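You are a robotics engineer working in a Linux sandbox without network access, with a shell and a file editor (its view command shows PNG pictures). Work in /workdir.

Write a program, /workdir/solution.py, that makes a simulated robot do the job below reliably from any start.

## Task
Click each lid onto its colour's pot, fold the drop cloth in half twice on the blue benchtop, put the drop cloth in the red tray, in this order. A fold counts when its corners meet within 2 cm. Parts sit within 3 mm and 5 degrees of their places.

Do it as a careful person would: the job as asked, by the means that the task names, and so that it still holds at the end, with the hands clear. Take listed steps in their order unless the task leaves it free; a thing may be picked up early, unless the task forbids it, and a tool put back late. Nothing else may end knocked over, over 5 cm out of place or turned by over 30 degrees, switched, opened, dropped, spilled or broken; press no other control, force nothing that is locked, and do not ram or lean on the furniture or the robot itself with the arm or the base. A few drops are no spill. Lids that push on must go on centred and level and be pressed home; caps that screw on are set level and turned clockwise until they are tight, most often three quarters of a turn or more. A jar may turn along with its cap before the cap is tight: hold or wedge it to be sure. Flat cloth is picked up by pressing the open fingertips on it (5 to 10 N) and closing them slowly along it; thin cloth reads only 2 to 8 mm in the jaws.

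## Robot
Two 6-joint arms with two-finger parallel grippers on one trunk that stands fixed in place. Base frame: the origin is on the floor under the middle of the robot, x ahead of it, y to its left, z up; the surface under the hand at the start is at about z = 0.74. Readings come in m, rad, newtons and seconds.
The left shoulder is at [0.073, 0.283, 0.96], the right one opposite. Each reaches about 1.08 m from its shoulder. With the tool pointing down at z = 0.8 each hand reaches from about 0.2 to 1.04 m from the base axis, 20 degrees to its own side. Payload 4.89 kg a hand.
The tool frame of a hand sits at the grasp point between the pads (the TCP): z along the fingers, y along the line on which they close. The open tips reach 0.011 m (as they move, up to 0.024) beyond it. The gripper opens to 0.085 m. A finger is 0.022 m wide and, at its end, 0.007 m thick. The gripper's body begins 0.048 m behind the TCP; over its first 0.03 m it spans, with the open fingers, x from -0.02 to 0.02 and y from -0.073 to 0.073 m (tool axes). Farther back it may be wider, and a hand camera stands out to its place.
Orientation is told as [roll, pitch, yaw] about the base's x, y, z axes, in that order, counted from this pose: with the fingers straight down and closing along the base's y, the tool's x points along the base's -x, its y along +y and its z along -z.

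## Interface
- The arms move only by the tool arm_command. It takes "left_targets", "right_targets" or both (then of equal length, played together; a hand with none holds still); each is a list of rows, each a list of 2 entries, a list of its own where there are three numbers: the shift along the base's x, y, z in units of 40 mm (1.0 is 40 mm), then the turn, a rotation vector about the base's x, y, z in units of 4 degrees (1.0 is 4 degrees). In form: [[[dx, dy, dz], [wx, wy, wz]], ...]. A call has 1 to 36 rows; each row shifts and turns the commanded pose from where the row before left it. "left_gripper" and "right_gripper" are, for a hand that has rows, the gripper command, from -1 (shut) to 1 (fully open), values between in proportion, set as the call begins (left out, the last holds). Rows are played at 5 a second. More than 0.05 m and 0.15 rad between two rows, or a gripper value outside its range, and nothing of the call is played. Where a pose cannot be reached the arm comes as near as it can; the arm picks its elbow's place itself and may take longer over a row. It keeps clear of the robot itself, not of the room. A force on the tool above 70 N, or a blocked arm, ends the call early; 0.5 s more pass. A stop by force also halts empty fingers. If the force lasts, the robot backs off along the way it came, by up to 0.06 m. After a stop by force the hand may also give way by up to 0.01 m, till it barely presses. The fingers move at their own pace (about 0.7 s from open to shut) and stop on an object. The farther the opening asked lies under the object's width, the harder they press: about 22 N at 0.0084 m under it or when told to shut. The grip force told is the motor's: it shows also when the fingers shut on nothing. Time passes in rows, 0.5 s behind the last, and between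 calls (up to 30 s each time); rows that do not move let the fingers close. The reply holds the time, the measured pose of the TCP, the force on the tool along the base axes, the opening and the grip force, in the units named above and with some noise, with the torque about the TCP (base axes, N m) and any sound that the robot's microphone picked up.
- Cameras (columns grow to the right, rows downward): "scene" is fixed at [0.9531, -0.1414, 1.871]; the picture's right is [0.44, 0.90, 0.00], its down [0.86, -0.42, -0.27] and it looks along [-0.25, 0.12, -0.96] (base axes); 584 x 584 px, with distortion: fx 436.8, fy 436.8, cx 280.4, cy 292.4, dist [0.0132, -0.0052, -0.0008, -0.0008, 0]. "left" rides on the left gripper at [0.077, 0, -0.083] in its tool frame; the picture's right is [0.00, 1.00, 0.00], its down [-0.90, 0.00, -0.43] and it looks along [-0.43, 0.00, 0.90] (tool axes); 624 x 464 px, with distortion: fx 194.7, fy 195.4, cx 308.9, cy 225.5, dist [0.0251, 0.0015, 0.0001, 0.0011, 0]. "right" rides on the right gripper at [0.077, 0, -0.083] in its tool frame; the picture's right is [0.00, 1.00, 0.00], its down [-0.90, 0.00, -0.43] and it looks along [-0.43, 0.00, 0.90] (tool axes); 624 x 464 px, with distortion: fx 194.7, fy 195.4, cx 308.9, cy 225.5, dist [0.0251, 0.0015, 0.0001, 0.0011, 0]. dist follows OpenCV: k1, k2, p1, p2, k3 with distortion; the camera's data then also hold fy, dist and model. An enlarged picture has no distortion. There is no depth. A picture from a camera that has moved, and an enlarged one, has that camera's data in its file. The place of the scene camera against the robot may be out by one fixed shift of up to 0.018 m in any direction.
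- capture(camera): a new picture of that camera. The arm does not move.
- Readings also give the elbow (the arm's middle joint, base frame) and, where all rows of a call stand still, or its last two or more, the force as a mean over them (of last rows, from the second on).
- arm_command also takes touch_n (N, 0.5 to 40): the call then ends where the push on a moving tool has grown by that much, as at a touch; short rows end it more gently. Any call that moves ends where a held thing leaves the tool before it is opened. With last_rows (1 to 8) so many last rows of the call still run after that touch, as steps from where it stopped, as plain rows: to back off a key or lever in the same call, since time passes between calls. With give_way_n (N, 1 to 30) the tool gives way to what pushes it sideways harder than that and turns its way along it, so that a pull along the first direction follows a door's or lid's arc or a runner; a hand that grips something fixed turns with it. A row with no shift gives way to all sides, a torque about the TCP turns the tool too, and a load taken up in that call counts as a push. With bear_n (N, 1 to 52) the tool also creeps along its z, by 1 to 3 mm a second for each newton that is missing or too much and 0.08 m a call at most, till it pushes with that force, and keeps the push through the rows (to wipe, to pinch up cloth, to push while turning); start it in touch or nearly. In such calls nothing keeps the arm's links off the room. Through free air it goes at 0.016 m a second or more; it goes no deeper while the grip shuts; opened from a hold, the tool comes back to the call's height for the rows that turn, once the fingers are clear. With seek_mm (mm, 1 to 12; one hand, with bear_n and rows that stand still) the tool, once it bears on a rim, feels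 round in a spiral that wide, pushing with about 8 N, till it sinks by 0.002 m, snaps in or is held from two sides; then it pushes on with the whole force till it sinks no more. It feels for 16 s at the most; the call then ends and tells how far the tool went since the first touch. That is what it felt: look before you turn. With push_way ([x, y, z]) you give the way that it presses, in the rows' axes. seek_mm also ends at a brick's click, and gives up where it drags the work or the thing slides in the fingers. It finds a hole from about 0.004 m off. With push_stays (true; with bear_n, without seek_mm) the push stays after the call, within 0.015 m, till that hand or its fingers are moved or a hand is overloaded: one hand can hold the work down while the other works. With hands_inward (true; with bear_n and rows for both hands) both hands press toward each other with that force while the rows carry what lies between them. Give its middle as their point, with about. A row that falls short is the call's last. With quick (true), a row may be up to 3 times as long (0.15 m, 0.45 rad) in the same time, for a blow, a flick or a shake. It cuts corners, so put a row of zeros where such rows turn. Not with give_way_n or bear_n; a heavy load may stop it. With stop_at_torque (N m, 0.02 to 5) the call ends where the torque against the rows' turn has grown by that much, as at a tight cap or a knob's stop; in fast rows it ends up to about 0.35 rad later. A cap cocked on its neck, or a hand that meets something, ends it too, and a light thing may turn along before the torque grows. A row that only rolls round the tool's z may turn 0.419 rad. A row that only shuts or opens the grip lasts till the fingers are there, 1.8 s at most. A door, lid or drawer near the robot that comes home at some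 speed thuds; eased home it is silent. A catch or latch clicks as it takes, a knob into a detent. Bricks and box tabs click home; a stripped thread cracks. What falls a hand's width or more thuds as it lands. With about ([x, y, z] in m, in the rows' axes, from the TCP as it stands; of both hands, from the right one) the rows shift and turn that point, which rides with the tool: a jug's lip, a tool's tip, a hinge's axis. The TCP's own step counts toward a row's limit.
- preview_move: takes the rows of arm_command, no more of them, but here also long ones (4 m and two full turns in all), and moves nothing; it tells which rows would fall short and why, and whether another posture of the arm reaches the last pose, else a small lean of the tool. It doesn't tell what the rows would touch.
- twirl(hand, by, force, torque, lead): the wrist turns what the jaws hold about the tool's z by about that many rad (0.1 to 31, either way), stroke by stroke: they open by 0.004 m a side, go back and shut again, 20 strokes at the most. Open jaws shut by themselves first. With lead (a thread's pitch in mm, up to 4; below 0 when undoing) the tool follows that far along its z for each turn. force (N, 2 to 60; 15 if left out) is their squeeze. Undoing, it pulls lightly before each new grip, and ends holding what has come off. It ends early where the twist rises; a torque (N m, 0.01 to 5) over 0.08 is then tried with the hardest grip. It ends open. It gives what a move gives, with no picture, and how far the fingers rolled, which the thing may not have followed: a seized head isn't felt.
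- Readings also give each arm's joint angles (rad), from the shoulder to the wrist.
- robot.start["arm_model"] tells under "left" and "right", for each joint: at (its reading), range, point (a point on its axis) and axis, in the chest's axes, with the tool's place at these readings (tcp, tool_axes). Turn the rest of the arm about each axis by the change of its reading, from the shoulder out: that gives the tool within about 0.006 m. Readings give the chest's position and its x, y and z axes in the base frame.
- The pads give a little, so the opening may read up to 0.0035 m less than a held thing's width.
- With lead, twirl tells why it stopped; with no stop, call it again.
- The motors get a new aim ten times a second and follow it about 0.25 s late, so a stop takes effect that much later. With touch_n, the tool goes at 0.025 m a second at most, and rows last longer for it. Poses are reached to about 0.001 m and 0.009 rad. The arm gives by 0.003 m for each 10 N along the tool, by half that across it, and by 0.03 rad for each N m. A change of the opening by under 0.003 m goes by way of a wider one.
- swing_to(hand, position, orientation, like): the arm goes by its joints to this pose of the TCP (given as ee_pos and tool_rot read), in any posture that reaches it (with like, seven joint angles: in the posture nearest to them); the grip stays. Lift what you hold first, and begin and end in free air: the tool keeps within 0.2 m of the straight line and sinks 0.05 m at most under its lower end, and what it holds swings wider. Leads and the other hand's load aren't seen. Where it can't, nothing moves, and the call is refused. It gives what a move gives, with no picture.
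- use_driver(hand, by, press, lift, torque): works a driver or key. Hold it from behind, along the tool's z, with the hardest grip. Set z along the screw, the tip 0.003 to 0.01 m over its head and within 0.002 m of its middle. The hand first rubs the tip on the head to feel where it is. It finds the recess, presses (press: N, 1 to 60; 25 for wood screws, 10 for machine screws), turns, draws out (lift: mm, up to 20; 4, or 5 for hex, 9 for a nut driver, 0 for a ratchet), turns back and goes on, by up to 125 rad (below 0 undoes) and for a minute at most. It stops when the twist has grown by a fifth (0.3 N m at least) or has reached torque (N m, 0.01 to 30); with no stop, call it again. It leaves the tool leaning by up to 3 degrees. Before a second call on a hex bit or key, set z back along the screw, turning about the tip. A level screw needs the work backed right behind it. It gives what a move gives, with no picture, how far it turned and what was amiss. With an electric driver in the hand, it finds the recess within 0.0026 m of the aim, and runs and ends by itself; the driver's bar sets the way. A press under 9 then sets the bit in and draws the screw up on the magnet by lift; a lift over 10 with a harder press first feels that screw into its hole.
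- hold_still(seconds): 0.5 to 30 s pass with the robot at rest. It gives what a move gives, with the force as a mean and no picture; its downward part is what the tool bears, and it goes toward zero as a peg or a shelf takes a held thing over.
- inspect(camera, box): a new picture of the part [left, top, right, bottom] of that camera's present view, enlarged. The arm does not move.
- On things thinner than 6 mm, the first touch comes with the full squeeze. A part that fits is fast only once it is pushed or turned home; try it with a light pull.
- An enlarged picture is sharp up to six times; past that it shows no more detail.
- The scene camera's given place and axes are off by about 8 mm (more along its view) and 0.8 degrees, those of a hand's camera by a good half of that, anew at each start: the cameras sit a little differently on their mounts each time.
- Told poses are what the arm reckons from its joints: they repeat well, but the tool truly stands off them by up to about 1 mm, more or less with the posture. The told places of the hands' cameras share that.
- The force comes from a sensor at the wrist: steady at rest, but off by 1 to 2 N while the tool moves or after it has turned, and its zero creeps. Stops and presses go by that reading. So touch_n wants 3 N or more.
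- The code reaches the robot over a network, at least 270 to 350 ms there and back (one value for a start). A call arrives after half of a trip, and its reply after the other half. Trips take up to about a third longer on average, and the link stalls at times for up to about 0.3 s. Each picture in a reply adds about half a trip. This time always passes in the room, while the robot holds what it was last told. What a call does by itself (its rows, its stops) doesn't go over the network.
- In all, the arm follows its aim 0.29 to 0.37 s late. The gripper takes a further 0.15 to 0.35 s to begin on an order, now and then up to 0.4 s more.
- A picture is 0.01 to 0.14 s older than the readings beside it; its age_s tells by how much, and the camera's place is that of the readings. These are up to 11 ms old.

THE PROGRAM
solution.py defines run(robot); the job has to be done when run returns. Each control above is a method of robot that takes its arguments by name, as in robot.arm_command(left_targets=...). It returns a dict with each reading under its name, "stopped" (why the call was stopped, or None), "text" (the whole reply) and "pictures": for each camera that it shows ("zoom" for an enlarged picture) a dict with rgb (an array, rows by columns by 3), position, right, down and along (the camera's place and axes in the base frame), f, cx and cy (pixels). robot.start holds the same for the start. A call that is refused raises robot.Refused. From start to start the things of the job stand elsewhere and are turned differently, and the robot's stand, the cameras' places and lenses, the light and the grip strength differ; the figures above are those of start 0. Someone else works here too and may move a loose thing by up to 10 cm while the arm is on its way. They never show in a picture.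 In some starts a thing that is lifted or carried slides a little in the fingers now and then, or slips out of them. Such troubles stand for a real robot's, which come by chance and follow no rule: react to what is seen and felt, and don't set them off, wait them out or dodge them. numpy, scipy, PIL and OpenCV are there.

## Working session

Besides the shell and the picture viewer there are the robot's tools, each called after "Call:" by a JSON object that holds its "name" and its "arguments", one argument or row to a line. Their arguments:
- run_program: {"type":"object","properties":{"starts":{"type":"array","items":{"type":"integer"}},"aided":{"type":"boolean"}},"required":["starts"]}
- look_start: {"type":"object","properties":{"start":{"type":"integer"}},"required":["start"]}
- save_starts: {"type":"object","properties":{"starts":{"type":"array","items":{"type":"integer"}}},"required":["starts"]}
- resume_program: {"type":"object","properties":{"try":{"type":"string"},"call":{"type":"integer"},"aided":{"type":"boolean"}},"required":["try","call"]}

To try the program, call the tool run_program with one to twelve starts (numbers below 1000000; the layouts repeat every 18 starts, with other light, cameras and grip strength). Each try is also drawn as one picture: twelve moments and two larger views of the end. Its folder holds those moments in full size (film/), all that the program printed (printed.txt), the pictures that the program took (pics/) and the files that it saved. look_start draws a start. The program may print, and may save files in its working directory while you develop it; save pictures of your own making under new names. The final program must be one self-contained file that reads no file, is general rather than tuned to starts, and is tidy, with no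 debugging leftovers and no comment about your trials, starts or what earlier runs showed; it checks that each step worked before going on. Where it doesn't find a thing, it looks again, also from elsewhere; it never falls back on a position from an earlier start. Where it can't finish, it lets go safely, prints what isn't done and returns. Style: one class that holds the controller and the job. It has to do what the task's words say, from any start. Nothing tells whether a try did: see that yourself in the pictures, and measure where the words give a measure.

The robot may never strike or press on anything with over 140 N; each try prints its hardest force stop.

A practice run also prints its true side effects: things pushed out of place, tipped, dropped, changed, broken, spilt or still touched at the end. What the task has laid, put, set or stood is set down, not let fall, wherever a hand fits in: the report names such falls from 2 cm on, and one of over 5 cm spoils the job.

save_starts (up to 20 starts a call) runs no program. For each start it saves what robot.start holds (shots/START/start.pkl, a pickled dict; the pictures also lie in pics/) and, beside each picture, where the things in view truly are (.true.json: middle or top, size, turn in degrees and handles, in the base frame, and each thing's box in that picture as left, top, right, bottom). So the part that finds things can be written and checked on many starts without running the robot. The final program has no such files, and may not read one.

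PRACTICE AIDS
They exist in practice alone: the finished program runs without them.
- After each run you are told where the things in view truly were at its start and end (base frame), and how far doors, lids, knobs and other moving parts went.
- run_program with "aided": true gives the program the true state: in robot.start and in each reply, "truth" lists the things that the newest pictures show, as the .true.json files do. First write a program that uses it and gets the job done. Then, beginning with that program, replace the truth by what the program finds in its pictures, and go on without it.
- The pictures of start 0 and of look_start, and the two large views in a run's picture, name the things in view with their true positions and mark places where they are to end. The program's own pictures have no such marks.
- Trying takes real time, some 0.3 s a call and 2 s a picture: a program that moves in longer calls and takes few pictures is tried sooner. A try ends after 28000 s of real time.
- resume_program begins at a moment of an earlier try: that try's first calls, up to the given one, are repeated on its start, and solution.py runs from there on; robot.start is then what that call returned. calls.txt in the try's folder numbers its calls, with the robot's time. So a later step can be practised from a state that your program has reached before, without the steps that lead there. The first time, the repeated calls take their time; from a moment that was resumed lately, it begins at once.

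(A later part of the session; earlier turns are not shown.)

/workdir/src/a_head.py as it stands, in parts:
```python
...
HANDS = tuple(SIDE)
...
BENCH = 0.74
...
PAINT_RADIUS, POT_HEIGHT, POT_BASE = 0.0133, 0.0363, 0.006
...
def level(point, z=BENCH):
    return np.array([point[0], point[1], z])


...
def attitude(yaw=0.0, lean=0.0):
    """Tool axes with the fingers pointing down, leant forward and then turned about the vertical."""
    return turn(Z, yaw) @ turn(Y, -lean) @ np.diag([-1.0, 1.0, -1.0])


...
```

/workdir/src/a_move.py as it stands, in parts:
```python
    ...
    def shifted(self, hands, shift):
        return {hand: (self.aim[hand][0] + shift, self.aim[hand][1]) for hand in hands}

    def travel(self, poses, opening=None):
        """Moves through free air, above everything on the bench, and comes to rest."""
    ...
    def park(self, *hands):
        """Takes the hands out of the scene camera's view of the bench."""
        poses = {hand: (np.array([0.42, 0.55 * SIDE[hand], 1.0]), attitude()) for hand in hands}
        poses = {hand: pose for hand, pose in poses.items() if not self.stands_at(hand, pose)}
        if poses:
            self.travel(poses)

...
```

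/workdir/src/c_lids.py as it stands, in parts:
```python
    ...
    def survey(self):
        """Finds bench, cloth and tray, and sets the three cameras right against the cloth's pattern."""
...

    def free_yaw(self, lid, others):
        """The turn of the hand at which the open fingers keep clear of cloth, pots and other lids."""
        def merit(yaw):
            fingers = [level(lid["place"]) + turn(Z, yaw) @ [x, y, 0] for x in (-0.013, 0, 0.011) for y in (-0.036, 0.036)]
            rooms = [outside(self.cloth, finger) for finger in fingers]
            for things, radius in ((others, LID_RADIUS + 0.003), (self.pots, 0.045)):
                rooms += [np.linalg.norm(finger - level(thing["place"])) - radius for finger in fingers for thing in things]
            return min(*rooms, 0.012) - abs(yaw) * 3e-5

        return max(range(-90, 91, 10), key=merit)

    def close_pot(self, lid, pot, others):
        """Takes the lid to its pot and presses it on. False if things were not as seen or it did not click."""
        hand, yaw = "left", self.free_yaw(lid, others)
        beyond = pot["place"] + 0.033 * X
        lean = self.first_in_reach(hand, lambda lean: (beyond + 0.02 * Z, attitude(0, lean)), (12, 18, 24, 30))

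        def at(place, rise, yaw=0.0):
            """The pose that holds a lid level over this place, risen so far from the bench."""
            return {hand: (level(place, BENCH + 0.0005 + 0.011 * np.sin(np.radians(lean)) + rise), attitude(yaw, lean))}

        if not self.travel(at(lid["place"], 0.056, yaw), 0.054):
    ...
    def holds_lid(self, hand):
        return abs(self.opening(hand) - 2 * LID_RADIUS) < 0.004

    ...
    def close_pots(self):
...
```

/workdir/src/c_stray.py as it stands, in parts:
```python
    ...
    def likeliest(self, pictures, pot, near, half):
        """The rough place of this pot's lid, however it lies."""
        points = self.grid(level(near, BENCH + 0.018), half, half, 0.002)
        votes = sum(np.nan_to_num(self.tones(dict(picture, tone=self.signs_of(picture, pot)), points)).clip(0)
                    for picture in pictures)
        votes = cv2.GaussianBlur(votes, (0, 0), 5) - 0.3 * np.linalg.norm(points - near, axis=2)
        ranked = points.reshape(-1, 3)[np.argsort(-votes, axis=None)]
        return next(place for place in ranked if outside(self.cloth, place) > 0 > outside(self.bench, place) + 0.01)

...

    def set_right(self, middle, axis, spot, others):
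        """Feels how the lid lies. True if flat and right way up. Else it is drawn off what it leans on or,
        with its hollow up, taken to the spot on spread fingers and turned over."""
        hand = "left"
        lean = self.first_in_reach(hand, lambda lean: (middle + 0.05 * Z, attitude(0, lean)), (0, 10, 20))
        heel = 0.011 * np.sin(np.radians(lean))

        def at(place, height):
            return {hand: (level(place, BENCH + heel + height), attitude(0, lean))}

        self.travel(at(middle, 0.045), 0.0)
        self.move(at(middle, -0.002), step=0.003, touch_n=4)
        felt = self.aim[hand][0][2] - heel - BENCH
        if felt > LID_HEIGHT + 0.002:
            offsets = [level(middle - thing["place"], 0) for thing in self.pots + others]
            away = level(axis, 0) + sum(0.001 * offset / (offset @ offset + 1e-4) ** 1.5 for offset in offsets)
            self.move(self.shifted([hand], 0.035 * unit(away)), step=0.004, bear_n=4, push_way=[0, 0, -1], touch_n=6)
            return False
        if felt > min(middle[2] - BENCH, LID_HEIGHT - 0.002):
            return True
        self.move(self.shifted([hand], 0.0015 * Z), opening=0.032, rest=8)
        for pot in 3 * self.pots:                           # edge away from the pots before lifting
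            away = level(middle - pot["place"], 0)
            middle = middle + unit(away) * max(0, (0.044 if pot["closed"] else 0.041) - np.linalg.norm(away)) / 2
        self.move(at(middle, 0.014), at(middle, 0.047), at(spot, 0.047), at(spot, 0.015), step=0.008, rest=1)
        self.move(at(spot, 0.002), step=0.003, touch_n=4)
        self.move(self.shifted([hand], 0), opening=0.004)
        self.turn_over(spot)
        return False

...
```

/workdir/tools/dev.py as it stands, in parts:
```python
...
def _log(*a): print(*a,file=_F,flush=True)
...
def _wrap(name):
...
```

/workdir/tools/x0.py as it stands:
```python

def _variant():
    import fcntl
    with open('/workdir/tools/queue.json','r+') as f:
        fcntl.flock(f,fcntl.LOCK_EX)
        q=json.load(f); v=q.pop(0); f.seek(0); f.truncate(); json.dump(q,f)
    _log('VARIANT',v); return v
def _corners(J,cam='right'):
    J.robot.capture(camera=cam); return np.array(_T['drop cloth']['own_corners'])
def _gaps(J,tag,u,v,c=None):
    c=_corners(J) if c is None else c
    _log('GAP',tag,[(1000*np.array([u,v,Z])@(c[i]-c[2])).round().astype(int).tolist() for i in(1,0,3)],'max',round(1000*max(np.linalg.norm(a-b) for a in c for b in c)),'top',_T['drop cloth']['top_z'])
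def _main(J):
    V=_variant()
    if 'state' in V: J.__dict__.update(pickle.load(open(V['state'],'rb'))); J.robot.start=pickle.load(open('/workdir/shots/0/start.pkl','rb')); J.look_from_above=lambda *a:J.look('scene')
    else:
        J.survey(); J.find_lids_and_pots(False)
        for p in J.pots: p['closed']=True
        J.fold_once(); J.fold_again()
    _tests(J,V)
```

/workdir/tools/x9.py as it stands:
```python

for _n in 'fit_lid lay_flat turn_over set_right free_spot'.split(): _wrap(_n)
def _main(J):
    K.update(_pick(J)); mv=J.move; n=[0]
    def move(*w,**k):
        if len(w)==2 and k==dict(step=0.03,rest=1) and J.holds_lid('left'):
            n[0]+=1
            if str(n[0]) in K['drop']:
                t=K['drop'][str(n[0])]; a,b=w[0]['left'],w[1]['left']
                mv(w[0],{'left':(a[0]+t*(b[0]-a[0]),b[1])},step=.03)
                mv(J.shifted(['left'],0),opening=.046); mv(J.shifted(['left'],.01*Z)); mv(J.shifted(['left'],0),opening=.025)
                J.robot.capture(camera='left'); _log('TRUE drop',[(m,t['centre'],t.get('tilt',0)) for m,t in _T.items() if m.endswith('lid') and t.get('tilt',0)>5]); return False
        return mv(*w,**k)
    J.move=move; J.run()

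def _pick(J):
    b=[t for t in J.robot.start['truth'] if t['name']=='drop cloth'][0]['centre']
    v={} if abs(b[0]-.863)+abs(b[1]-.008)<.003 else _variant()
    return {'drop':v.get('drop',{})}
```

Call:
{"name": "run_program", "arguments": {
  "starts": [255,258,271,274,277,283],
  "aided": true
}}

```text
start 255: the program ran to its end; ended at 530 s after 264 calls; force stops 0; side effects: none; picture: runs/070_start255/film.png
truly, at the start (base frame, m): red pot lid middle [0.689, 0.402, 0.746], turned 82.0 degrees; orange pot lid middle [0.714, 0.278, 0.746], turned -178.0 degrees; yellow pot lid middle [0.73, 0.563, 0.746], turned 91.0 degrees; green pot lid middle [0.81, 0.42, 0.746], turned 16.0 degrees; blue pot lid middle [0.893, 0.595, 0.746], turned 149.0 degrees; purple pot lid middle [0.81, 0.294, 0.746], turned 0.0 degrees; pink pot lid middle [0.78, 0.498, 0.746], turned -158.0 degrees; black pot lid middle [0.658, 0.166, 0.746], turned 108.0 degrees; drop cloth middle [0.863, 0.008, 0.741], its own corners [[0.706, 0.201, 0.741], [0.721, -0.196, 0.741], [1.018, -0.181, 0.741], [1.003, 0.206, 0.741]], 100% lying open; blue benchtop top [0.985, 0.05, 0.74], turned 0.0 degrees; cloth tray top [0.959, -0.366, 0.744], turned -94.0 degrees
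truly, at the end (base frame, m): red pot lid middle [0.888, 0.473, 0.774], turned 84.0 degrees; orange pot lid middle [0.888, 0.413, 0.774], turned -178.0 degrees; yellow pot lid middle [0.888, 0.353, 0.774], turned 91.0 degrees; green pot lid middle [0.889, 0.293, 0.774], turned 15.0 degrees; blue pot lid middle [0.948, 0.474, 0.774], turned 150.0 degrees; purple pot lid middle [0.948, 0.414, 0.774], turned 0.0 degrees; pink pot lid middle [0.948, 0.354, 0.774], turned -156.0 degrees; black pot lid middle [0.949, 0.294, 0.774], turned 107.0 degrees; drop cloth middle [0.954, -0.356, 0.747], its own corners [[0.86, -0.281, 0.749], [0.861, -0.282, 0.747], [0.863, -0.285, 0.745], [0.866, -0.279, 0.753]], 26% lying open; blue benchtop top [0.985, 0.05, 0.74], turned 0.0 degrees; cloth tray top [0.959, -0.366, 0.744], turned -94.0 degrees
The lids are on, and the cloth lies folded twice in the tray.

start 258: the program ran to its end; ended at 543 s after 297 calls; force stops 0; side effects: none; picture: runs/070_start258/film.png
truly, at the start (base frame, m): red pot lid middle [0.958, 0.501, 0.746], turned -121.0 degrees; orange pot lid middle [0.794, 0.367, 0.746], turned 89.0 degrees; yellow pot lid middle [0.735, 0.36, 0.746], turned 92.0 degrees; green pot lid middle [0.788, 0.285, 0.746], turned -145.0 degrees; blue pot lid middle [0.789, 0.167, 0.746], turned 76.0 degrees; purple pot lid middle [0.708, 0.227, 0.746], turned -22.0 degrees; pink pot lid middle [0.785, 0.428, 0.746], turned -6.0 degrees; black pot lid middle [0.662, 0.347, 0.746], turned 48.0 degrees; drop cloth middle [0.903, -0.096, 0.741], its own corners [[0.735, 0.087, 0.741], [0.773, -0.308, 0.741], [1.069, -0.276, 0.741], [1.031, 0.11, 0.741]], 100% lying open; blue benchtop top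 [0.985, -0.05, 0.74], turned 0.0 degrees; cloth tray top [0.873, -0.472, 0.744], turned -88.0 degrees; red tray middle [0.873, -0.472, 0.755], turned -88.0 degrees
truly, at the end (base frame, m): red pot lid middle [0.883, 0.378, 0.774], turned -72.0 degrees; orange pot lid middle [0.883, 0.318, 0.774], turned 39.0 degrees; yellow pot lid middle [0.882, 0.258, 0.774], turned 92.0 degrees; green pot lid middle [0.882, 0.198, 0.774], turned -146.0 degrees; blue pot lid middle [0.943, 0.378, 0.774], turned 76.0 degrees; purple pot lid middle [0.943, 0.318, 0.774], turned -24.0 degrees; pink pot lid middle [0.942, 0.258, 0.774], turned -11.0 degrees; black pot lid middle [0.942, 0.198, 0.774], turned 47.0 degrees; drop cloth middle [0.87, -0.467, 0.748], its own corners [[0.769, -0.405, 0.75], [0.775, -0.397, 0.746], [0.771, -0.401, 0.745], [0.776, -0.401, 0.754]], 26% lying open; blue benchtop top [0.985, -0.05, 0.74], turned 0.0 degrees; cloth tray top [0.873, -0.472, 0.744], turned -88.0 degrees
Looking again, since a lid slipped out of the fingers.
Looking again, since a lid slipped out of the fingers.
The lids are on, and the cloth lies folded twice in the tray.

start 271: the program ran to its end; ended at 550 s after 300 calls; force stops 0; side effects: none; picture: runs/070_start271/film.png
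truly, at the start (base frame, m): red pot lid middle [0.741, 0.264, 0.746], turned 4.0 degrees; orange pot lid middle [0.611, 0.209, 0.746], turned -29.0 degrees; yellow pot lid middle [0.692, 0.331, 0.746], turned -31.0 degrees; green pot lid middle [0.667, 0.42, 0.746], turned -95.0 degrees; blue pot lid middle [0.74, 0.511, 0.746], turned -67.0 degrees; purple pot lid middle [0.765, 0.349, 0.746], turned -170.0 degrees; pink pot lid middle [0.822, 0.455, 0.746], turned 171.0 degrees; black pot lid middle [0.596, 0.325, 0.746], turned -121.0 degrees; drop cloth middle [0.79, -0.09, 0.741], its own corners [[0.638, 0.107, 0.741], [0.643, -0.29, 0.741], [0.94, -0.283, 0.741], [0.935, 0.105, 0.741]], 100% lying open; blue benchtop top [0.935, -0.05, 0.74], turned 0.0 degrees; cloth tray top [0.901, -0.447, 0.744], turned -88.0 degrees; paint pot set middle [0.865, 0.285, 0.758], turned -90.0 degrees
truly, at the end (base frame, m): red pot lid middle [0.836, 0.374, 0.774], turned 4.0 degrees; orange pot lid middle [0.836, 0.314, 0.774], turned -26.0 degrees; yellow pot lid middle [0.835, 0.254, 0.774], turned -31.0 degrees; green pot lid middle [0.835, 0.194, 0.774], turned -94.0 degrees; blue pot lid middle [0.896, 0.374, 0.774], turned 23.0 degrees; purple pot lid middle [0.896, 0.314, 0.774], turned -170.0 degrees; pink pot lid middle [0.895, 0.254, 0.774], turned -150.0 degrees; black pot lid middle [0.895, 0.194, 0.774], turned -121.0 degrees; drop cloth middle [0.894, -0.44, 0.747], its own corners [[0.796, -0.369, 0.748], [0.799, -0.368, 0.747], [0.799, -0.372, 0.745], [0.802, -0.368, 0.752]], 27% lying open; blue benchtop top [0.935, -0.05, 0.74], turned 0.0 degrees; cloth tray top [0.901, -0.447, 0.744], turned -88.0 degrees
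Looking again, since a lid slipped out of the fingers.
Looking again, since a lid slipped out of the fingers.
The lids are on, and the cloth lies folded twice in the tray.

start 274: the program ran to its end; ended at 771 s after 395 calls; force stops 0; side effects: none; picture: runs/070_start274/film.png
truly, at the start (base frame, m): red pot lid middle [0.662, -0.08, 0.746], turned 175.0 degrees; orange pot lid middle [0.764, 0.048, 0.746], turned -22.0 degrees; yellow pot lid middle [0.69, 0.306, 0.746], turned -178.0 degrees; green pot lid middle [0.752, 0.407, 0.746], turned 5.0 degrees; blue pot lid middle [0.789, 0.262, 0.746], turned -117.0 degrees; purple pot lid middle [0.78, 0.122, 0.746], turned -44.0 degrees; pink pot lid middle [0.715, 0.149, 0.746], turned -86.0 degrees; black pot lid middle [0.646, 0.145, 0.746], turned 93.0 degrees; drop cloth middle [0.864, -0.172, 0.741], its own corners [[0.701, 0.016, 0.741], [0.728, -0.38, 0.741], [1.025, -0.356, 0.741], [0.998, 0.031, 0.741]], 100% lying open; blue benchtop top [0.985, -0.15, 0.74], turned 0.0 degrees; cloth tray top [0.792, -0.543, 0.744], turned -86.0 degrees
truly, at the end (base frame, m): red pot lid middle [0.875, 0.283, 0.774], turned 179.0 degrees; orange pot lid middle [0.879, 0.223, 0.774], turned 65.0 degrees; yellow pot lid middle [0.884, 0.163, 0.775], turned 168.0 degrees; green pot lid middle [0.888, 0.104, 0.774], turned 9.0 degrees; blue pot lid middle [0.935, 0.287, 0.774], turned -115.0 degrees; purple pot lid middle [0.939, 0.228, 0.774], turned -10.0 degrees; pink pot lid middle [0.943, 0.168, 0.774], turned -82.0 degrees; black pot lid middle [0.948, 0.108, 0.774], turned 93.0 degrees; drop cloth middle [0.789, -0.537, 0.747], its own corners [[0.687, -0.476, 0.75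], [0.689, -0.471, 0.746], [0.689, -0.475, 0.745], [0.693, -0.475, 0.753]], 26% lying open; blue benchtop top [0.985, -0.15, 0.74], turned 0.0 degrees; cloth tray top [0.792, -0.543, 0.744], turned -86.0 degrees
Looking again, since a lid slipped out of the fingers.
Looking again, since a lid slipped out of the fingers.
The lids are on, and the cloth lies folded twice in the tray.

start 277: the program ran to its end; ended at 1217 s after 652 calls; force stops 0; side effects: none; picture: runs/070_start277/film.png
truly, at the start (base frame, m): red pot lid middle [0.851, 0.255, 0.746], turned -33.0 degrees; orange pot lid middle [0.722, 0.448, 0.746], turned -126.0 degrees; yellow pot lid middle [0.737, 0.597, 0.746], turned -170.0 degrees; green pot lid middle [0.84, 0.377, 0.746], turned 168.0 degrees; blue pot lid middle [0.778, 0.25, 0.746], turned -9.0 degrees; purple pot lid middle [0.713, 0.27, 0.746], turned 172.0 degrees; pink pot lid middle [0.854, 0.442, 0.746], turned -5.0 degrees; black pot lid middle [0.805, 0.559, 0.746], turned -32.0 degrees; drop cloth middle [0.882, 0.008, 0.741], its own corners [[0.717, 0.194, 0.741], [0.749, -0.202, 0.741], [1.045, -0.174, 0.741], [1.013, 0.212, 0.741]], 100% lying open; blue benchtop top [1.035, 0.05, 0.74], turned 0.0 degrees; cloth tray top [0.92, -0.372, 0.744], turned -107.0 degrees; paint pot set middle [0.965, 0.385, 0.758], turned -90.0 degrees
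truly, at the end (base frame, m): red pot lid middle [0.937, 0.475, 0.774], turned -32.0 degrees; orange pot lid middle [0.937, 0.415, 0.774], turned -126.0 degrees; yellow pot lid middle [0.789, 0.55, 0.753], turned 179.0 degrees; green pot lid middle [0.938, 0.295, 0.774], turned 175.0 degrees; blue pot lid middle [0.997, 0.475, 0.774], turned -9.0 degrees; purple pot lid middle [0.997, 0.415, 0.774], turned 173.0 degrees; pink pot lid middle [0.997, 0.355, 0.774], turned -35.0 degrees; black pot lid middle [0.788, 0.583, 0.746], turned -30.0 degrees; drop cloth middle [0.882, 0.008, 0.741], its own corners [[0.717, 0.194, 0.741], [0.749, -0.202, 0.741], [1.045, -0.174, 0.741], [1.013, 0.212, 0.741]], 100% lying open; blue benchtop top [1.035, 0.05, 0.74], turned 0.0 degrees; cloth tray top [0.92, -0.372, 0.744], turned -107.0 degrees
Looking again, since a lid slipped out of the fingers.
Not done: click the lids on; fold the cloth; fold it a second time; put it in the tray. Reason: a lid or its pot was not found, or the lid would not click on.

start 283: the program ran to its end; ended at 1376 s after 736 calls; force stops 0; side effects: none; picture: runs/070_start283/film.png
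truly, at the start (base frame, m): red pot lid middle [0.615, 0.26, 0.746], turned -79.0 degrees; orange pot lid middle [0.63, 0.364, 0.746], turned -10.0 degrees; yellow pot lid middle [0.632, 0.433, 0.746], turned 131.0 degrees; green pot lid middle [0.631, 0.529, 0.746], turned 51.0 degrees; blue pot lid middle [0.739, 0.294, 0.746], turned -99.0 degrees; purple pot lid middle [0.707, 0.2, 0.746], turned 118.0 degrees; pink pot lid middle [0.727, 0.376, 0.746], turned -140.0 degrees; black pot lid middle [0.775, 0.532, 0.746], turned 120.0 degrees; drop cloth middle [0.786, -0.043, 0.741], its own corners [[0.622, 0.144, 0.741], [0.652, -0.252, 0.741], [0.948, -0.227, 0.741], [0.919, 0.16, 0.741]], 100% lying open; blue benchtop top [0.935, 0.0, 0.74], turned 0.0 degrees; cloth tray top [0.896, -0.389, 0.744], turned -111.0 degrees; paint pot set middle [0.865, 0.335, 0.758], turned -90.0 degrees
truly, at the end (base frame, m): red pot lid middle [0.835, 0.424, 0.774], turned -79.0 degrees; orange pot lid middle [0.835, 0.364, 0.774], turned -9.0 degrees; yellow pot lid middle [0.799, 0.51, 0.754], turned 132.0 degrees; green pot lid middle [0.835, 0.244, 0.774], turned 51.0 degrees; blue pot lid middle [0.895, 0.425, 0.774], turned 161.0 degrees; purple pot lid middle [0.895, 0.365, 0.774], turned 119.0 degrees; pink pot lid middle [0.78, 0.527, 0.746], turned -173.0 degrees; black pot lid middle [0.895, 0.245, 0.774], turned 120.0 degrees; drop cloth middle [0.786, -0.043, 0.741], its own corners [[0.622, 0.144, 0.741], [0.652, -0.252, 0.741], [0.948, -0.227, 0.741], [0.919, 0.16, 0.741]], 100% lying open; blue benchtop top [0.935, 0.0, 0.74], turned 0.0 degrees; cloth tray top [0.896, -0.389, 0.744], turned -111.0 degrees
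Looking again, since a lid slipped out of the fingers.
Looking again, since a lid slipped out of the fingers.
Not done: click the lids on; fold the cloth; fold it a second time; put it in the tray. Reason: a lid or its pot was not found, or the lid would not click on.
```

```bash
cd /workdir && cat > tools/sl2.sh <<'E'
#!/bin/bash
for d in runs/$1*; do echo $d; grep -h "TRUE\|=> \(fit_lid\|lay\|set_right\|turn_over\|close_pot \|find_lids\)\|thud\|leant\|reach,\|left the tool\|Error" $d/log.txt | cut -c1-110 | sed 's/=> //; s/close_pot True/+/; s/close_pot False/-/; s/find_lids_and_pots/F/; s/ pot lid//g' | tr -d '\n' ; echo; done
E
chmod +x tools/sl2.sh; tools/sl2.sh 070
```

```text
runs/070_start255
F 8 + - + + + + + + F 1 + F 0 
runs/070_start258
F 8 + TRUE drop []F 7 fit_lid [[0.9437, 0.4566, 0.746], [-0.0005, -0.0014, 1.0]] set_right True - + - + + + 134 232.7  l n10 [0.8622, 0.2505, 0.812] F[-0.1, 0.8, 0.0] g0 op 0.0248 stopped in row 10 (left hand): the helTRUE drop []F 3 fit_lid [[0.7876, 0.2896, 0.746], [0.0004, 0.0002, 1.0]] set_right True - F 3 + + + F 0 
runs/070_start271
F 8 TRUE drop []F 8 fit_lid [[0.7012, 0.2462, 0.7463], [-0.0143, -0.0008, 0.9999]] set_right True - + + + + TRUE drop []F 4 fit_lid [[0.8813, 0.4381, 0.7479], [0.0745, 0.0558, 0.9957]] set_right True - + + F 2 + + F 0 
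runs/070_start274
7 12.6  l n24 [0.7955, -0.1216, 0.9196] F[-0.8, 0.9, 0.8] g34 op 0.0000 left hand out of reach, approached as F 8 + TRUE drop []F 7 fit_lid [[0.837, 0.1306, 0.746], [-0.0007, -0.0001, 1.0]] set_right True - + + + + TRUE drop [('purple', [0.894, 0.188, 0.766], 98)]F 2 fit_lid [[0.8927, 0.1881, 0.7647], [0.6202, -0.7613, 0.1891]] lay_flat None F 2 fit_lid [[0.8928, 0.1937, 0.7669], [0.6155, -0.7501, 0.2419]] 179 328.9  l n5 [0.89, 0.1972, 0.8116] F[0.1, 0.5, -0.1] g0 op 0.0040 stopped in row 3 (left hand): the held tlay_flat None F 2 fit_lid [[0.8941, 0.1985, 0.7655], [0.557, -0.6435, 0.5251]] lay_flat None F 3 fit_lid [[0.7015, 0.0667, 0.7461], [0.0046, 0.0014, 1.0]] turn_over None set_right False F 3 fit_lid [[0.7742, 0.0702, 0.746], [-0.0008, 0.0013, 1.0]] set_right True - + F 2 + + F 0 
runs/070_start277
F 8 + + TRUE drop [('yellow', [0.805, 0.532, 0.753], 23)]F 5 fit_lid [[0.8058, 0.5322, 0.7508], [-0.1144, -0.2187, 0.9691]] set_right False F 5 fit_lid [[0.7924, 0.5359, 0.7534], [0.0323, -0.3873, 0.9214]] set_right False F 5 fit_lid [[0.7912, 0.535, 0.7532], [0.1449, -0.3518, 0.9248]] set_right False F 5 fit_lid [[0.7911, 0.5349, 0.7537], [0.19, -0.3673, 0.9105]] set_right False F 5 fit_lid [[0.7912, 0.535, 0.7541], [0.2097, -0.38, 0.9009]] set_right False - + + - + + F 1 - F 1 - F 1 fit_lid [[0.7921, 0.5674, 0.7599], [0.1958, 0.8022, 0.564]] lay_flat None F 1 fit_lid [[0.6558, 0.8936, 0.7662], [0.2783, -0.8245, 0.4926]] lay_flat None F 1 fit_lid [[0.6532, 0.8888, 0.7656], [-0.4285, -0.6772, 0.5982]] lay_flat None F 1 fit_lid [[0.6573, 0.8915, 0.7664], [0.1028, -0.8779, 0.4678]] lay_flat None F 1 fit_lid [[0.6584, 0.8921, 0.7643], [-0.4367, -0.6517, 0.6201]] lay_flat None F 1 fit_lid [[0.7933, 0.5355, 0.7533], [0.1746, -0.3427, 0.9231]] set_right False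 F 1 fit_lid [[0.7929, 0.5355, 0.7541], [0.0902, -0.4227, 0.9018]] set_right False F 1 fit_lid [[0.7931, 0.5356, 0.7535], [0.1837, -0.355, 0.9166]] set_right False F 1 fit_lid [[0.7933, 0.5362, 0.7501], [-0.1458, 0.1563, 0.9769]] set_right False F 1 fit_lid [[0.7793, 0.5469, 0.7537], [0.0659, -0.4061, 0.9114]] set_right False F 1 - F 1 - F 1 fit_lid [[0.7779, 0.5804, 0.7604], [-0.4052, 0.7708, 0.4916]] lay_flat None F 1 fit_lid [[0.6567, 0.8948, 0.7641], [0.476, -0.5194, 0.7097]] turn_over None set_right False F 1 fit_lid [[0.6659, 0.8941, 0.7646], [0.3875, -0.6428, 0.6608]] lay_flat None F 1 fit_lid [[0.6634, 0.894, 0.7654], [0.3914, -0.6817, 0.6181]] lay_flat None F 1 fit_lid [[0.6597, 0.8914, 0.7667], [0.3023, -0.8679, 0.3942]] lay_flat None F 1 fit_lid [[0.7804, 0.5483, 0.7532], [0.3123, -0.2215, 0.9238]] set_right False F 1 fit_lid [[0.7846, 0.5482, 0.7522], [0.0124, -0.3267, 0.945]] set_right False F 1 fit_lid [[0.7846, 0.5479, 0.753], [0.1259, -0.3471, 0.9293]] set_right False F 1 fit_lid [[0.7856, 0.5474, 0.7537], [0.3989, -0.0825, 0.9133]] set_right False F 1 fit_lid [[0.7887, 0.5485, 0.7531], [0.1629, -0.3384, 0.9268]] set_right False F 1 - F 1 - 
runs/070_start283
F 8 TRUE drop [('yellow', [0.744, 0.372, 0.755], 30)]F 7 fit_lid [[0.7448, 0.3702, 0.7566], [0.5894, 0.0004, 0.8078]] set_right False F 7 fit_lid [[0.7731, 0.3871, 0.7562], [0.5597, 0.0201, 0.8285]] set_right False F 7 fit_lid [[0.7865, 0.4196, 0.7573], [0.6189, -0.1343, 0.7739]] set_right False F 7 fit_lid [[0.7949, 0.453, 0.7584], [0.315, -0.4009, 0.8603]] set_right False F 7 fit_lid [[0.7748, 0.4269, 0.757], [0.6125, -0.0102, 0.7904]] set_right False - + + + - TRUE drop [('yellow', [0.8, 0.454, 0.757], 14), ('blue', [0.969, 0.392, 0.746], 180)]F 3 fit_lid [[0.9695, 0.391, 0.7464], [0.0089, 0.0173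, 0.9998]] turn_over None set_right False F 4 fit_lid [[0.6564, 0.2016, 0.746], [0.0001, -0.0001, 1.0]] set_right True - + + F 2 + - F 1 - F 1 - F 1 fit_lid [[0.7727, 0.4647, 0.7603], [0.9436, -0.3264, 0.0548]] lay_flat None F 1 fit_lid [[0.7731, 0.4645, 0.7605], [0.9408, -0.3238, 0.1004]] lay_flat None F 1 fit_lid [[0.7724, 0.4646, 0.7604], [0.9268, -0.3677, 0.0764]] lay_flat None F 1 fit_lid [[0.7727, 0.4639, 0.76], [0.9452, -0.3265, 0.0001]] lay_flat None F 1 fit_lid [[0.7728, 0.4643, 0.76], [-0.948, 0.3182, 0.0013]] lay_flat None F 1 fit_lid [[0.8011, 0.4512, 0.7563], [0.364, -0.2351, 0.9012]] set_right False F 1 fit_lid [[0.7838, 0.4779, 0.7563], [0.5439, -0.1704, 0.8217]] set_right False F 1 fit_lid [[0.7868, 0.4819, 0.757], [0.5796, -0.2, 0.79]] set_right False F 1 fit_lid [[0.7891, 0.4835, 0.7562], [0.5526, -0.0868, 0.8289]] set_right False F 1 fit_lid [[0.7908, 0.4867, 0.7556], [0.521, 0.0263, 0.8531]] set_right False F 1 - F 1 - F 1 fit_lid [[0.7719, 0.5298, 0.7601], [-0.9476, 0.319, 0.0188]] lay_flat None F 1 fit_lid [[0.7718, 0.5301, 0.7601], [-0.9496, 0.3129, 0.0207]] lay_flat None F 1 fit_lid [[0.772, 0.5297, 0.7601], [-0.9514, 0.3075, 0.0194]] lay_flat None F 1 fit_lid [[0.7718, 0.5299, 0.7601], [-0.9489, 0.3153, 0.0146]] lay_flat None F 1 fit_lid [[0.7718, 0.529, 0.7603], [-0.9717, 0.2304, 0.0525]] lay_flat None F 1 fit_lid [[0.798, 0.5077, 0.7567], [0.4751, -0.3577, 0.804]] set_right False F 1 fit_lid [[0.7978, 0.5076, 0.7566], [0.4764, -0.3457, 0.8084]] set_right False F 1 fit_lid [[0.7986, 0.508, 0.7566], [0.4792, -0.3429, 0.8079]] set_right False F 1 fit_lid [[0.7985, 0.5081, 0.7567], [0.4779, -0.3484, 0.8063]] set_right False F 1 fit_lid [[0.7989, 0.5086, 0.7565], [0.476, -0.3376, 0.8121]] set_right False F 1 - F 1 - 
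```

```bash
cd /workdir && python3 - <<'E'
p='src/c_stray.py'; s=open(p).read()
a=s.index("            offsets = [level("); b=s.index("            return False\n        if felt > min(")
s=s[:a]+"            self.lift_off(middle, self.free_yaw(middle, others + [{\"place\": middle - 0.07 * axis}]), spot)\n"+s[b:]
s=s.replace("Else it is drawn off what it leans on or,","Else it is lifted off what it leans on or,")
s=s.replace('''    def set_right(''','''    def lift_off(self, middle, yaw, spot):
        """Takes a lid that leans on something by its sides and sets it down on the spot."""
        hand = "left"

        def at(place, height):
            return {hand: (level(place, BENCH + height), attitude(yaw))}

        self.move(self.shifted([hand], 0.04 * Z), step=0.02)
        self.travel(at(middle, 0.05), 0.049)
        self.move(at(middle, POT_BASE), step=0.004, touch_n=5)
        if self.aim[hand][0][2] < BENCH + 0.02:
            self.move(self.shifted([hand], 0.001 * Z), opening=0.03)
        if self.holds_lid(hand):
            self.move(at(middle, 0.052), at(spot, 0.052), at(spot, 0.02), step=0.015, rest=1)
            self.move(at(spot, 0.0), step=0.003, touch_n=4)
        self.move(self.shifted([hand], 0), opening=0.049)

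    def set_right(''')
s=s.replace("votes = cv2.GaussianBlur(votes, (0, 0), 5) - 0.3 * np.linalg.norm(points - near, axis=2)","""lid_sized = cv2.GaussianBlur(votes, (0, 0), 5) - cv2.GaussianBlur(votes, (0, 0), 15)
        votes = lid_sized - 0.5 * np.linalg.norm(points - near, axis=2)""")
open(p,'w').write(s)
p='src/c_lids.py'; s=open(p).read()
s=s.replace("def free_yaw(self, lid, others):","def free_yaw(self, place, others):").replace('fingers = [level(lid["place"]) + turn','fingers = [level(place) + turn').replace('self.free_yaw(lid, others)','self.free_yaw(lid["place"], others)')
open(p,'w').write(s)
open('tools/x9.py','w').write('''

for _n in 'fit_lid lay_flat turn_over set_right lift_off free_spot'.split(): _wrap(_n)
def _main(J):
    K.update(_variant()); mv=J.move; n=[0]
    def move(*w,**k):
        if len(w)==2 and k==dict(step=0.03,rest=1) and J.holds_lid('left'):
            n[0]+=1
            if str(n[0]) in K['drop']:
                t=K['drop'][str(n[0])]; a,b=w[0]['left'],w[1]['left']
                if isinstance(t,float): p=a[0]+t*(b[0]-a[0])
                elif t[0]=='lid': p=level(sorted((np.array(x['centre']) for m,x in _T.items() if m.endswith('lid') and x['centre'][2]<.75 and np.linalg.norm(level(x['centre'])-level(a[0]))>.03),key=lambda c:np.linalg.norm(c-(a[0]+b[0])/2))[0]+[t[1],t[2],0],a[0][2])
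                else: p=np.array([min(q['place'][0] for q in J.pots)+t[1],b[0][1]+t[2],a[0][2]])
                mv(w[0],{'left':(p,b[1])},step=.03)
                mv(J.shifted(['left'],0),opening=.046); mv(J.shifted(['left'],.01*Z)); mv(J.shifted(['left'],0),opening=.025)
                J.robot.capture(camera='left'); _log('TRUE drop',[(m,t['centre'],t.get('tilt',0)) for m,t in _T.items() if m.endswith('lid') and t.get('tilt',0)>5]); return False
        return mv(*w,**k)
    J.move=move; J.survey(); J.close_pots(); J.park(*HANDS)
''')
E
sed -i 's/lay\\|set_right/lay\\|lift_off\\|set_right/; s/s\/ pot lid\/\/g/s\/ pot lid\/\/g; s\/ None\/\/; s\/fit_lid \\[\\[\\([^]]*\\)\\].*\/fit(\\1) \//' tools/sl2.sh
./py tools/st.py | cut -c1-50 | tr '\n' ';'
echo '[{"drop":{"1":["lid",0.025,0],"4":["pot",-0.04,0]}},{"drop":{"1":["lid",0,0.018],"4":["lid",0.008,0.0]}},{"drop":{"2":["lid",0.02,-0.022],"5":["pot",-0.034,0.03]}},{"drop":{"1":["lid",-0.018,0.015],"6":["pot",-0.043,0.01]}}]' > tools/queue.json; ./mk tools/dev.py tools/x0.py tools/x9.py
```

```text
235 orange tilt 117 rough [ 4. -2. -8.] fit ([2.1,;235 purple tilt 90 rough [ 4.  4. -8.] fit ([2.4, ;235 pink tilt 120 rough [ 6. -0. -8.] fit ([2.4, 2;242 red tilt 180 rough [ 4.  0. 12.] fit ([1.4, 0.;242 yellow tilt 180 rough [ 4.  2. 12.] fit ([-0.9;242 green tilt 180 rough [6. 6. 6.] fit ([0.4, 1.4;243 green tilt 180 rough [-4. -4. 12.] fit ([-0.2,;243 blue tilt 90 rough [-4. 10. -8.] fit ([0.7, -2;243 pink tilt 180 rough [-6.  0.  6.] fit ([0.2, -;246 green tilt 180 rough [-2. -2. 12.] fit ([0.3, ;246 blue tilt 170 rough [-2.  0.  9.] fit ([0.2, 0;246 pink tilt 51 rough [ 0.  6. -7.] fit ([-2.4, 0;247 blue tilt 180 rough [ 4. -6. 12.] fit ([0.8, -;247 purple tilt 180 rough [ 2. -4. 12.] fit ([1.7,;247 black tilt 180 rough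 [ 4. -6. 12.] fit ([1.7, ;1164 solution.py
```

Call:
{"name": "run_program", "arguments": {
  "starts": [284,285,286,287],
  "aided": true
}}

```text
start 284: the program ran to its end; ended at 393 s after 220 calls; force stops 0; side effects: none; picture: runs/071_start284/film.png
truly, at the start (base frame, m): red pot lid middle [0.742, 0.259, 0.746], turned 114.0 degrees; orange pot lid middle [0.763, 0.097, 0.746], turned 101.0 degrees; yellow pot lid middle [0.658, 0.442, 0.746], turned -97.0 degrees; green pot lid middle [0.741, 0.189, 0.746], turned 13.0 degrees; blue pot lid middle [0.64, 0.093, 0.746], turned 123.0 degrees; purple pot lid middle [0.65, 0.207, 0.746], turned 177.0 degrees; pink pot lid middle [0.733, 0.358, 0.746], turned -9.0 degrees; black pot lid middle [0.659, 0.317, 0.746], turned -163.0 degrees; drop cloth middle [0.826, -0.143, 0.741], its own corners [[0.664, 0.045, 0.741], [0.69, -0.351, 0.741], [0.987, -0.328, 0.741], [0.96, 0.059, 0.741]], 100% lying open; blue benchtop top [0.935, -0.1, 0.74], turned 0.0 degrees; cloth tray top [0.842, -0.507, 0.744], turned -88.0 degrees; paint pot set middle [0.865, 0.235, 0.758], turned -90.0 degrees; red tray middle [0.842, -0.507, 0.755], turned -88.0 degrees
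truly, at the end (base frame, m): red pot lid middle [0.835, 0.324, 0.774], turned 153.0 degrees; orange pot lid middle [0.835, 0.264, 0.774], turned 100.0 degrees; yellow pot lid middle [0.835, 0.204, 0.774], turned -98.0 degrees; green pot lid middle [0.835, 0.144, 0.774], turned 35.0 degrees; blue pot lid middle [0.895, 0.324, 0.774], turned 122.0 degrees; purple pot lid middle [0.895, 0.264, 0.774], turned 177.0 degrees; pink pot lid middle [0.895, 0.204, 0.774], turned -9.0 degrees; black pot lid middle [0.895, 0.144, 0.774], turned -162.0 degrees; drop cloth middle [0.826, -0.143, 0.741], its own corners [[0.664, 0.045, 0.741], [0.69, -0.351, 0.741], [0.987, -0.328, 0.741], [0.96, 0.059, 0.741]], 100% lying open; blue benchtop top [0.935, -0.1, 0.74], turned 0.0 degrees; cloth tray top [0.842, -0.507, 0.744], turned -88.0 degrees
Looking again, since a lid slipped out of the fingers.
Looking again, since a lid slipped out of the fingers.

start 285: the program ran to its end; ended at 559 s after 301 calls; force stops 0; side effects: none; picture: runs/071_start285/film.png
truly, at the start (base frame, m): red pot lid middle [0.674, 0.118, 0.746], turned 93.0 degrees; orange pot lid middle [0.615, 0.143, 0.746], turned -4.0 degrees; yellow pot lid middle [0.648, 0.213, 0.746], turned -69.0 degrees; green pot lid middle [0.607, 0.009, 0.746], turned 169.0 degrees; blue pot lid middle [0.76, 0.204, 0.746], turned 113.0 degrees; purple pot lid middle [0.744, 0.104, 0.746], turned 33.0 degrees; pink pot lid middle [0.685, 0.421, 0.746], turned 78.0 degrees; black pot lid middle [0.701, 0.3, 0.746], turned 46.0 degrees; drop cloth middle [0.809, -0.193, 0.741], its own corners [[0.642, -0.009, 0.741], [0.678, -0.404, 0.741], [0.974, -0.374, 0.741], [0.938, 0.013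, 0.741]], 100% lying open; blue benchtop top [0.935, -0.15, 0.74], turned 0.0 degrees; cloth tray top [0.853, -0.557, 0.744], turned -88.0 degrees; paint pot set middle [0.865, 0.185, 0.758], turned -90.0 degrees
truly, at the end (base frame, m): red pot lid middle [0.836, 0.276, 0.774], turned 93.0 degrees; orange pot lid middle [0.835, 0.216, 0.774], turned -6.0 degrees; yellow pot lid middle [0.834, 0.156, 0.774], turned -74.0 degrees; green pot lid middle [0.833, 0.096, 0.774], turned 170.0 degrees; blue pot lid middle [0.896, 0.275, 0.774], turned 112.0 degrees; purple pot lid middle [0.895, 0.215, 0.774], turned 30.0 degrees; pink pot lid middle [0.894, 0.155, 0.774], turned 77.0 degrees; black pot lid middle [0.893, 0.095, 0.774], turned 46.0 degrees; drop cloth middle [0.809, -0.193, 0.741], its own corners [[0.642, -0.009, 0.741], [0.678, -0.404, 0.741], [0.974, -0.374, 0.741], [0.938, 0.013, 0.741]], 100% lying open; blue benchtop top [0.935, -0.15, 0.74], turned 0.0 degrees; cloth tray top [0.853, -0.557, 0.744], turned -88.0 degrees
Looking again, since a lid slipped out of the fingers.
Looking again, since a lid slipped out of the fingers.
Looking again, since a lid slipped out of the fingers.

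start 286: the program ran to its end; ended at 440 s after 243 calls; force stops 0; side effects: none; picture: runs/071_start286/film.png
truly, at the start (base frame, m): red pot lid middle [0.755, 0.17, 0.746], turned 15.0 degrees; orange pot lid middle [0.613, 0.212, 0.746], turned -37.0 degrees; yellow pot lid middle [0.673, 0.071, 0.746], turned -12.0 degrees; green pot lid middle [0.853, 0.376, 0.746], turned 32.0 degrees; blue pot lid middle [0.65, 0.139, 0.746], turned -169.0 degrees; purple pot lid middle [0.747, 0.067, 0.746], turned 25.0 degrees; pink pot lid middle [0.677, 0.398, 0.746], turned 114.0 degrees; black pot lid middle [0.771, 0.346, 0.746], turned 65.0 degrees; drop cloth middle [0.784, -0.201, 0.741], its own corners [[0.62, -0.014, 0.741], [0.65, -0.41, 0.741], [0.946, -0.384, 0.741], [0.917, 0.002, 0.741]], 100% lying open; blue benchtop top [0.935, -0.15, 0.74], turned 0.0 degrees; cloth tray top [0.762, -0.546, 0.744], turned -91.0 degrees
truly, at the end (base frame, m): red pot lid middle [0.834, 0.277, 0.774], turned 14.0 degrees; orange pot lid middle [0.834, 0.217, 0.774], turned -37.0 degrees; yellow pot lid middle [0.833, 0.157, 0.774], turned -27.0 degrees; green pot lid middle [0.833, 0.097, 0.774], turned 32.0 degrees; blue pot lid middle [0.894, 0.277, 0.774], turned -176.0 degrees; purple pot lid middle [0.894, 0.217, 0.774], turned 25.0 degrees; pink pot lid middle [0.893, 0.157, 0.774], turned 113.0 degrees; black pot lid middle [0.893, 0.097, 0.774], turned 67.0 degrees; drop cloth middle [0.784, -0.201, 0.741], its own corners [[0.62, -0.014, 0.741], [0.65, -0.41, 0.741], [0.946, -0.384, 0.741], [0.917, 0.002, 0.741]], 100% lying open; blue benchtop top [0.935, -0.15, 0.74], turned 0.0 degrees; cloth tray top [0.762,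 -0.546, 0.744], turned -91.0 degrees; red tray middle [0.762, -0.546, 0.755], turned -91.0 degrees
Looking again, since a lid slipped out of the fingers.
Looking again, since a lid slipped out of the fingers.

start 287: the program ran to its end; ended at 458 s after 242 calls; force stops 0; side effects: none; picture: runs/071_start287/film.png
truly, at the start (base frame, m): red pot lid middle [0.703, 0.392, 0.746], turned -44.0 degrees; orange pot lid middle [0.669, 0.252, 0.746], turned 4.0 degrees; yellow pot lid middle [0.617, 0.329, 0.746], turned 27.0 degrees; green pot lid middle [0.866, 0.49, 0.746], turned 170.0 degrees; blue pot lid middle [0.617, 0.458, 0.746], turned 9.0 degrees; purple pot lid middle [0.61, 0.232, 0.746], turned -93.0 degrees; pink pot lid middle [0.695, 0.148, 0.746], turned -22.0 degrees; black pot lid middle [0.688, 0.321, 0.746], turned 22.0 degrees; drop cloth middle [0.86, -0.08, 0.741], its own corners [[0.703, 0.113, 0.741], [0.718, -0.284, 0.741], [1.015, -0.269, 0.741], [1.0, 0.118, 0.741]], 100% lying open; blue benchtop top [0.935, -0.05, 0.74], turned 0.0 degrees; cloth tray top [0.788, -0.458, 0.744], turned -91.0 degrees; paint pot set middle [0.865, 0.285, 0.758], turned -90.0 degrees
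truly, at the end (base frame, m): red pot lid middle [0.837, 0.377, 0.774], turned -45.0 degrees; orange pot lid middle [0.837, 0.318, 0.774], turned 17.0 degrees; yellow pot lid middle [0.836, 0.258, 0.774], turned 26.0 degrees; green pot lid middle [0.835, 0.198, 0.774], turned 170.0 degrees; blue pot lid middle [0.897, 0.377, 0.774], turned 5.0 degrees; purple pot lid middle [0.897, 0.317, 0.774], turned -100.0 degrees; pink pot lid middle [0.896, 0.257, 0.774], turned 8.0 degrees; black pot lid middle [0.895, 0.197, 0.774], turned 21.0 degrees; drop cloth middle [0.86, -0.08, 0.741], its own corners [[0.703, 0.113, 0.741], [0.718, -0.284, 0.741], [1.015, -0.269, 0.741], [1.0, 0.118, 0.741]], 100% lying open; blue benchtop top [0.935, -0.05, 0.74], turned 0.0 degrees; cloth tray top [0.788, -0.458, 0.744], turned -91.0 degrees
Looking again, since a lid slipped out of the fingers.
Looking again, since a lid slipped out of the fingers.
```

```bash
cd /workdir && tools/sl2.sh 071 | cut -c1-1500
```

```text
runs/071_start284
F 8 TRUE drop [('orange', [0.769, 0.19, 0.753], 22)]F 7 fit(0.769, 0.1892, 0.7542) lift_off set_right False F 8 fit(0.7105, 0.1014, 0.7461) set_right True - + + TRUE drop []F 6 fit(0.7758, 0.1454, 0.7461) set_right True - + + + + F 2 + + F 0 
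runs/071_start285
7 12.2  l n24 [0.7461, -0.1662, 0.918] F[1.9, 1.4, 2.2] g27 op 0.0000 left hand out of reach, approached as faF 8 + TRUE drop [('red', [0.78, 0.18, 0.753], 22)]F 6 fit(0.7811, 0.1814, 0.7539) lift_off set_right False F 7 fit(0.7833, 0.1821, 0.7538) lift_off set_right False F 7 fit(0.6571, 0.0506, 0.7462) set_right True - + + TRUE drop [('purple', [0.796, 0.25, 0.75], 12)]F 5 fit(0.7967, 0.2503, 0.7505) lift_off set_right False F 5 fit(0.7294, 0.0494, 0.7461) set_right True - + + + F 2 244 452.4  l n14 [0.8388, 0.2583, 0.8123] F[-0.2, -0.4, -0.5] g0 op 0.0245 stopped in row 14 (left hand): the F 2 fit(0.7617, 0.1674, 0.7467) set_right True - + F 1 - F 1 + F 0 
runs/071_start286
F 8 TRUE drop [('yellow', [0.747, 0.102, 0.752], 20)]F 8 fit(0.7474, 0.1016, 0.7523) lift_off set_right False F 8 fit(0.6525, 0.0478, 0.7467) set_right True - + + TRUE drop [('blue', [0.788, 0.352, 0.755], 29)]F 5 fit(0.7873, 0.3514, 0.7557) lift_off set_right False F 6 fit(0.7352, 0.0467, 0.7461) set_right True - + + + + F 2 + + F 0 
runs/071_start287
F 8 TRUE drop [('orange', [0.669, 0.334, 0.754], 25)]F 7 fit(0.6692, 0.3346, 0.7542) lift_off set_right False F 7 fit(0.6683, 0.3337, 0.7522) lift_off set_right False F 8 fit(0.7363, 0.2082, 0.7473) set_right True - + + + + TRUE drop []F 4 fit(0.7832, 0.3295, 0.746) set_right True - + + F 2 + + F 0 
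```

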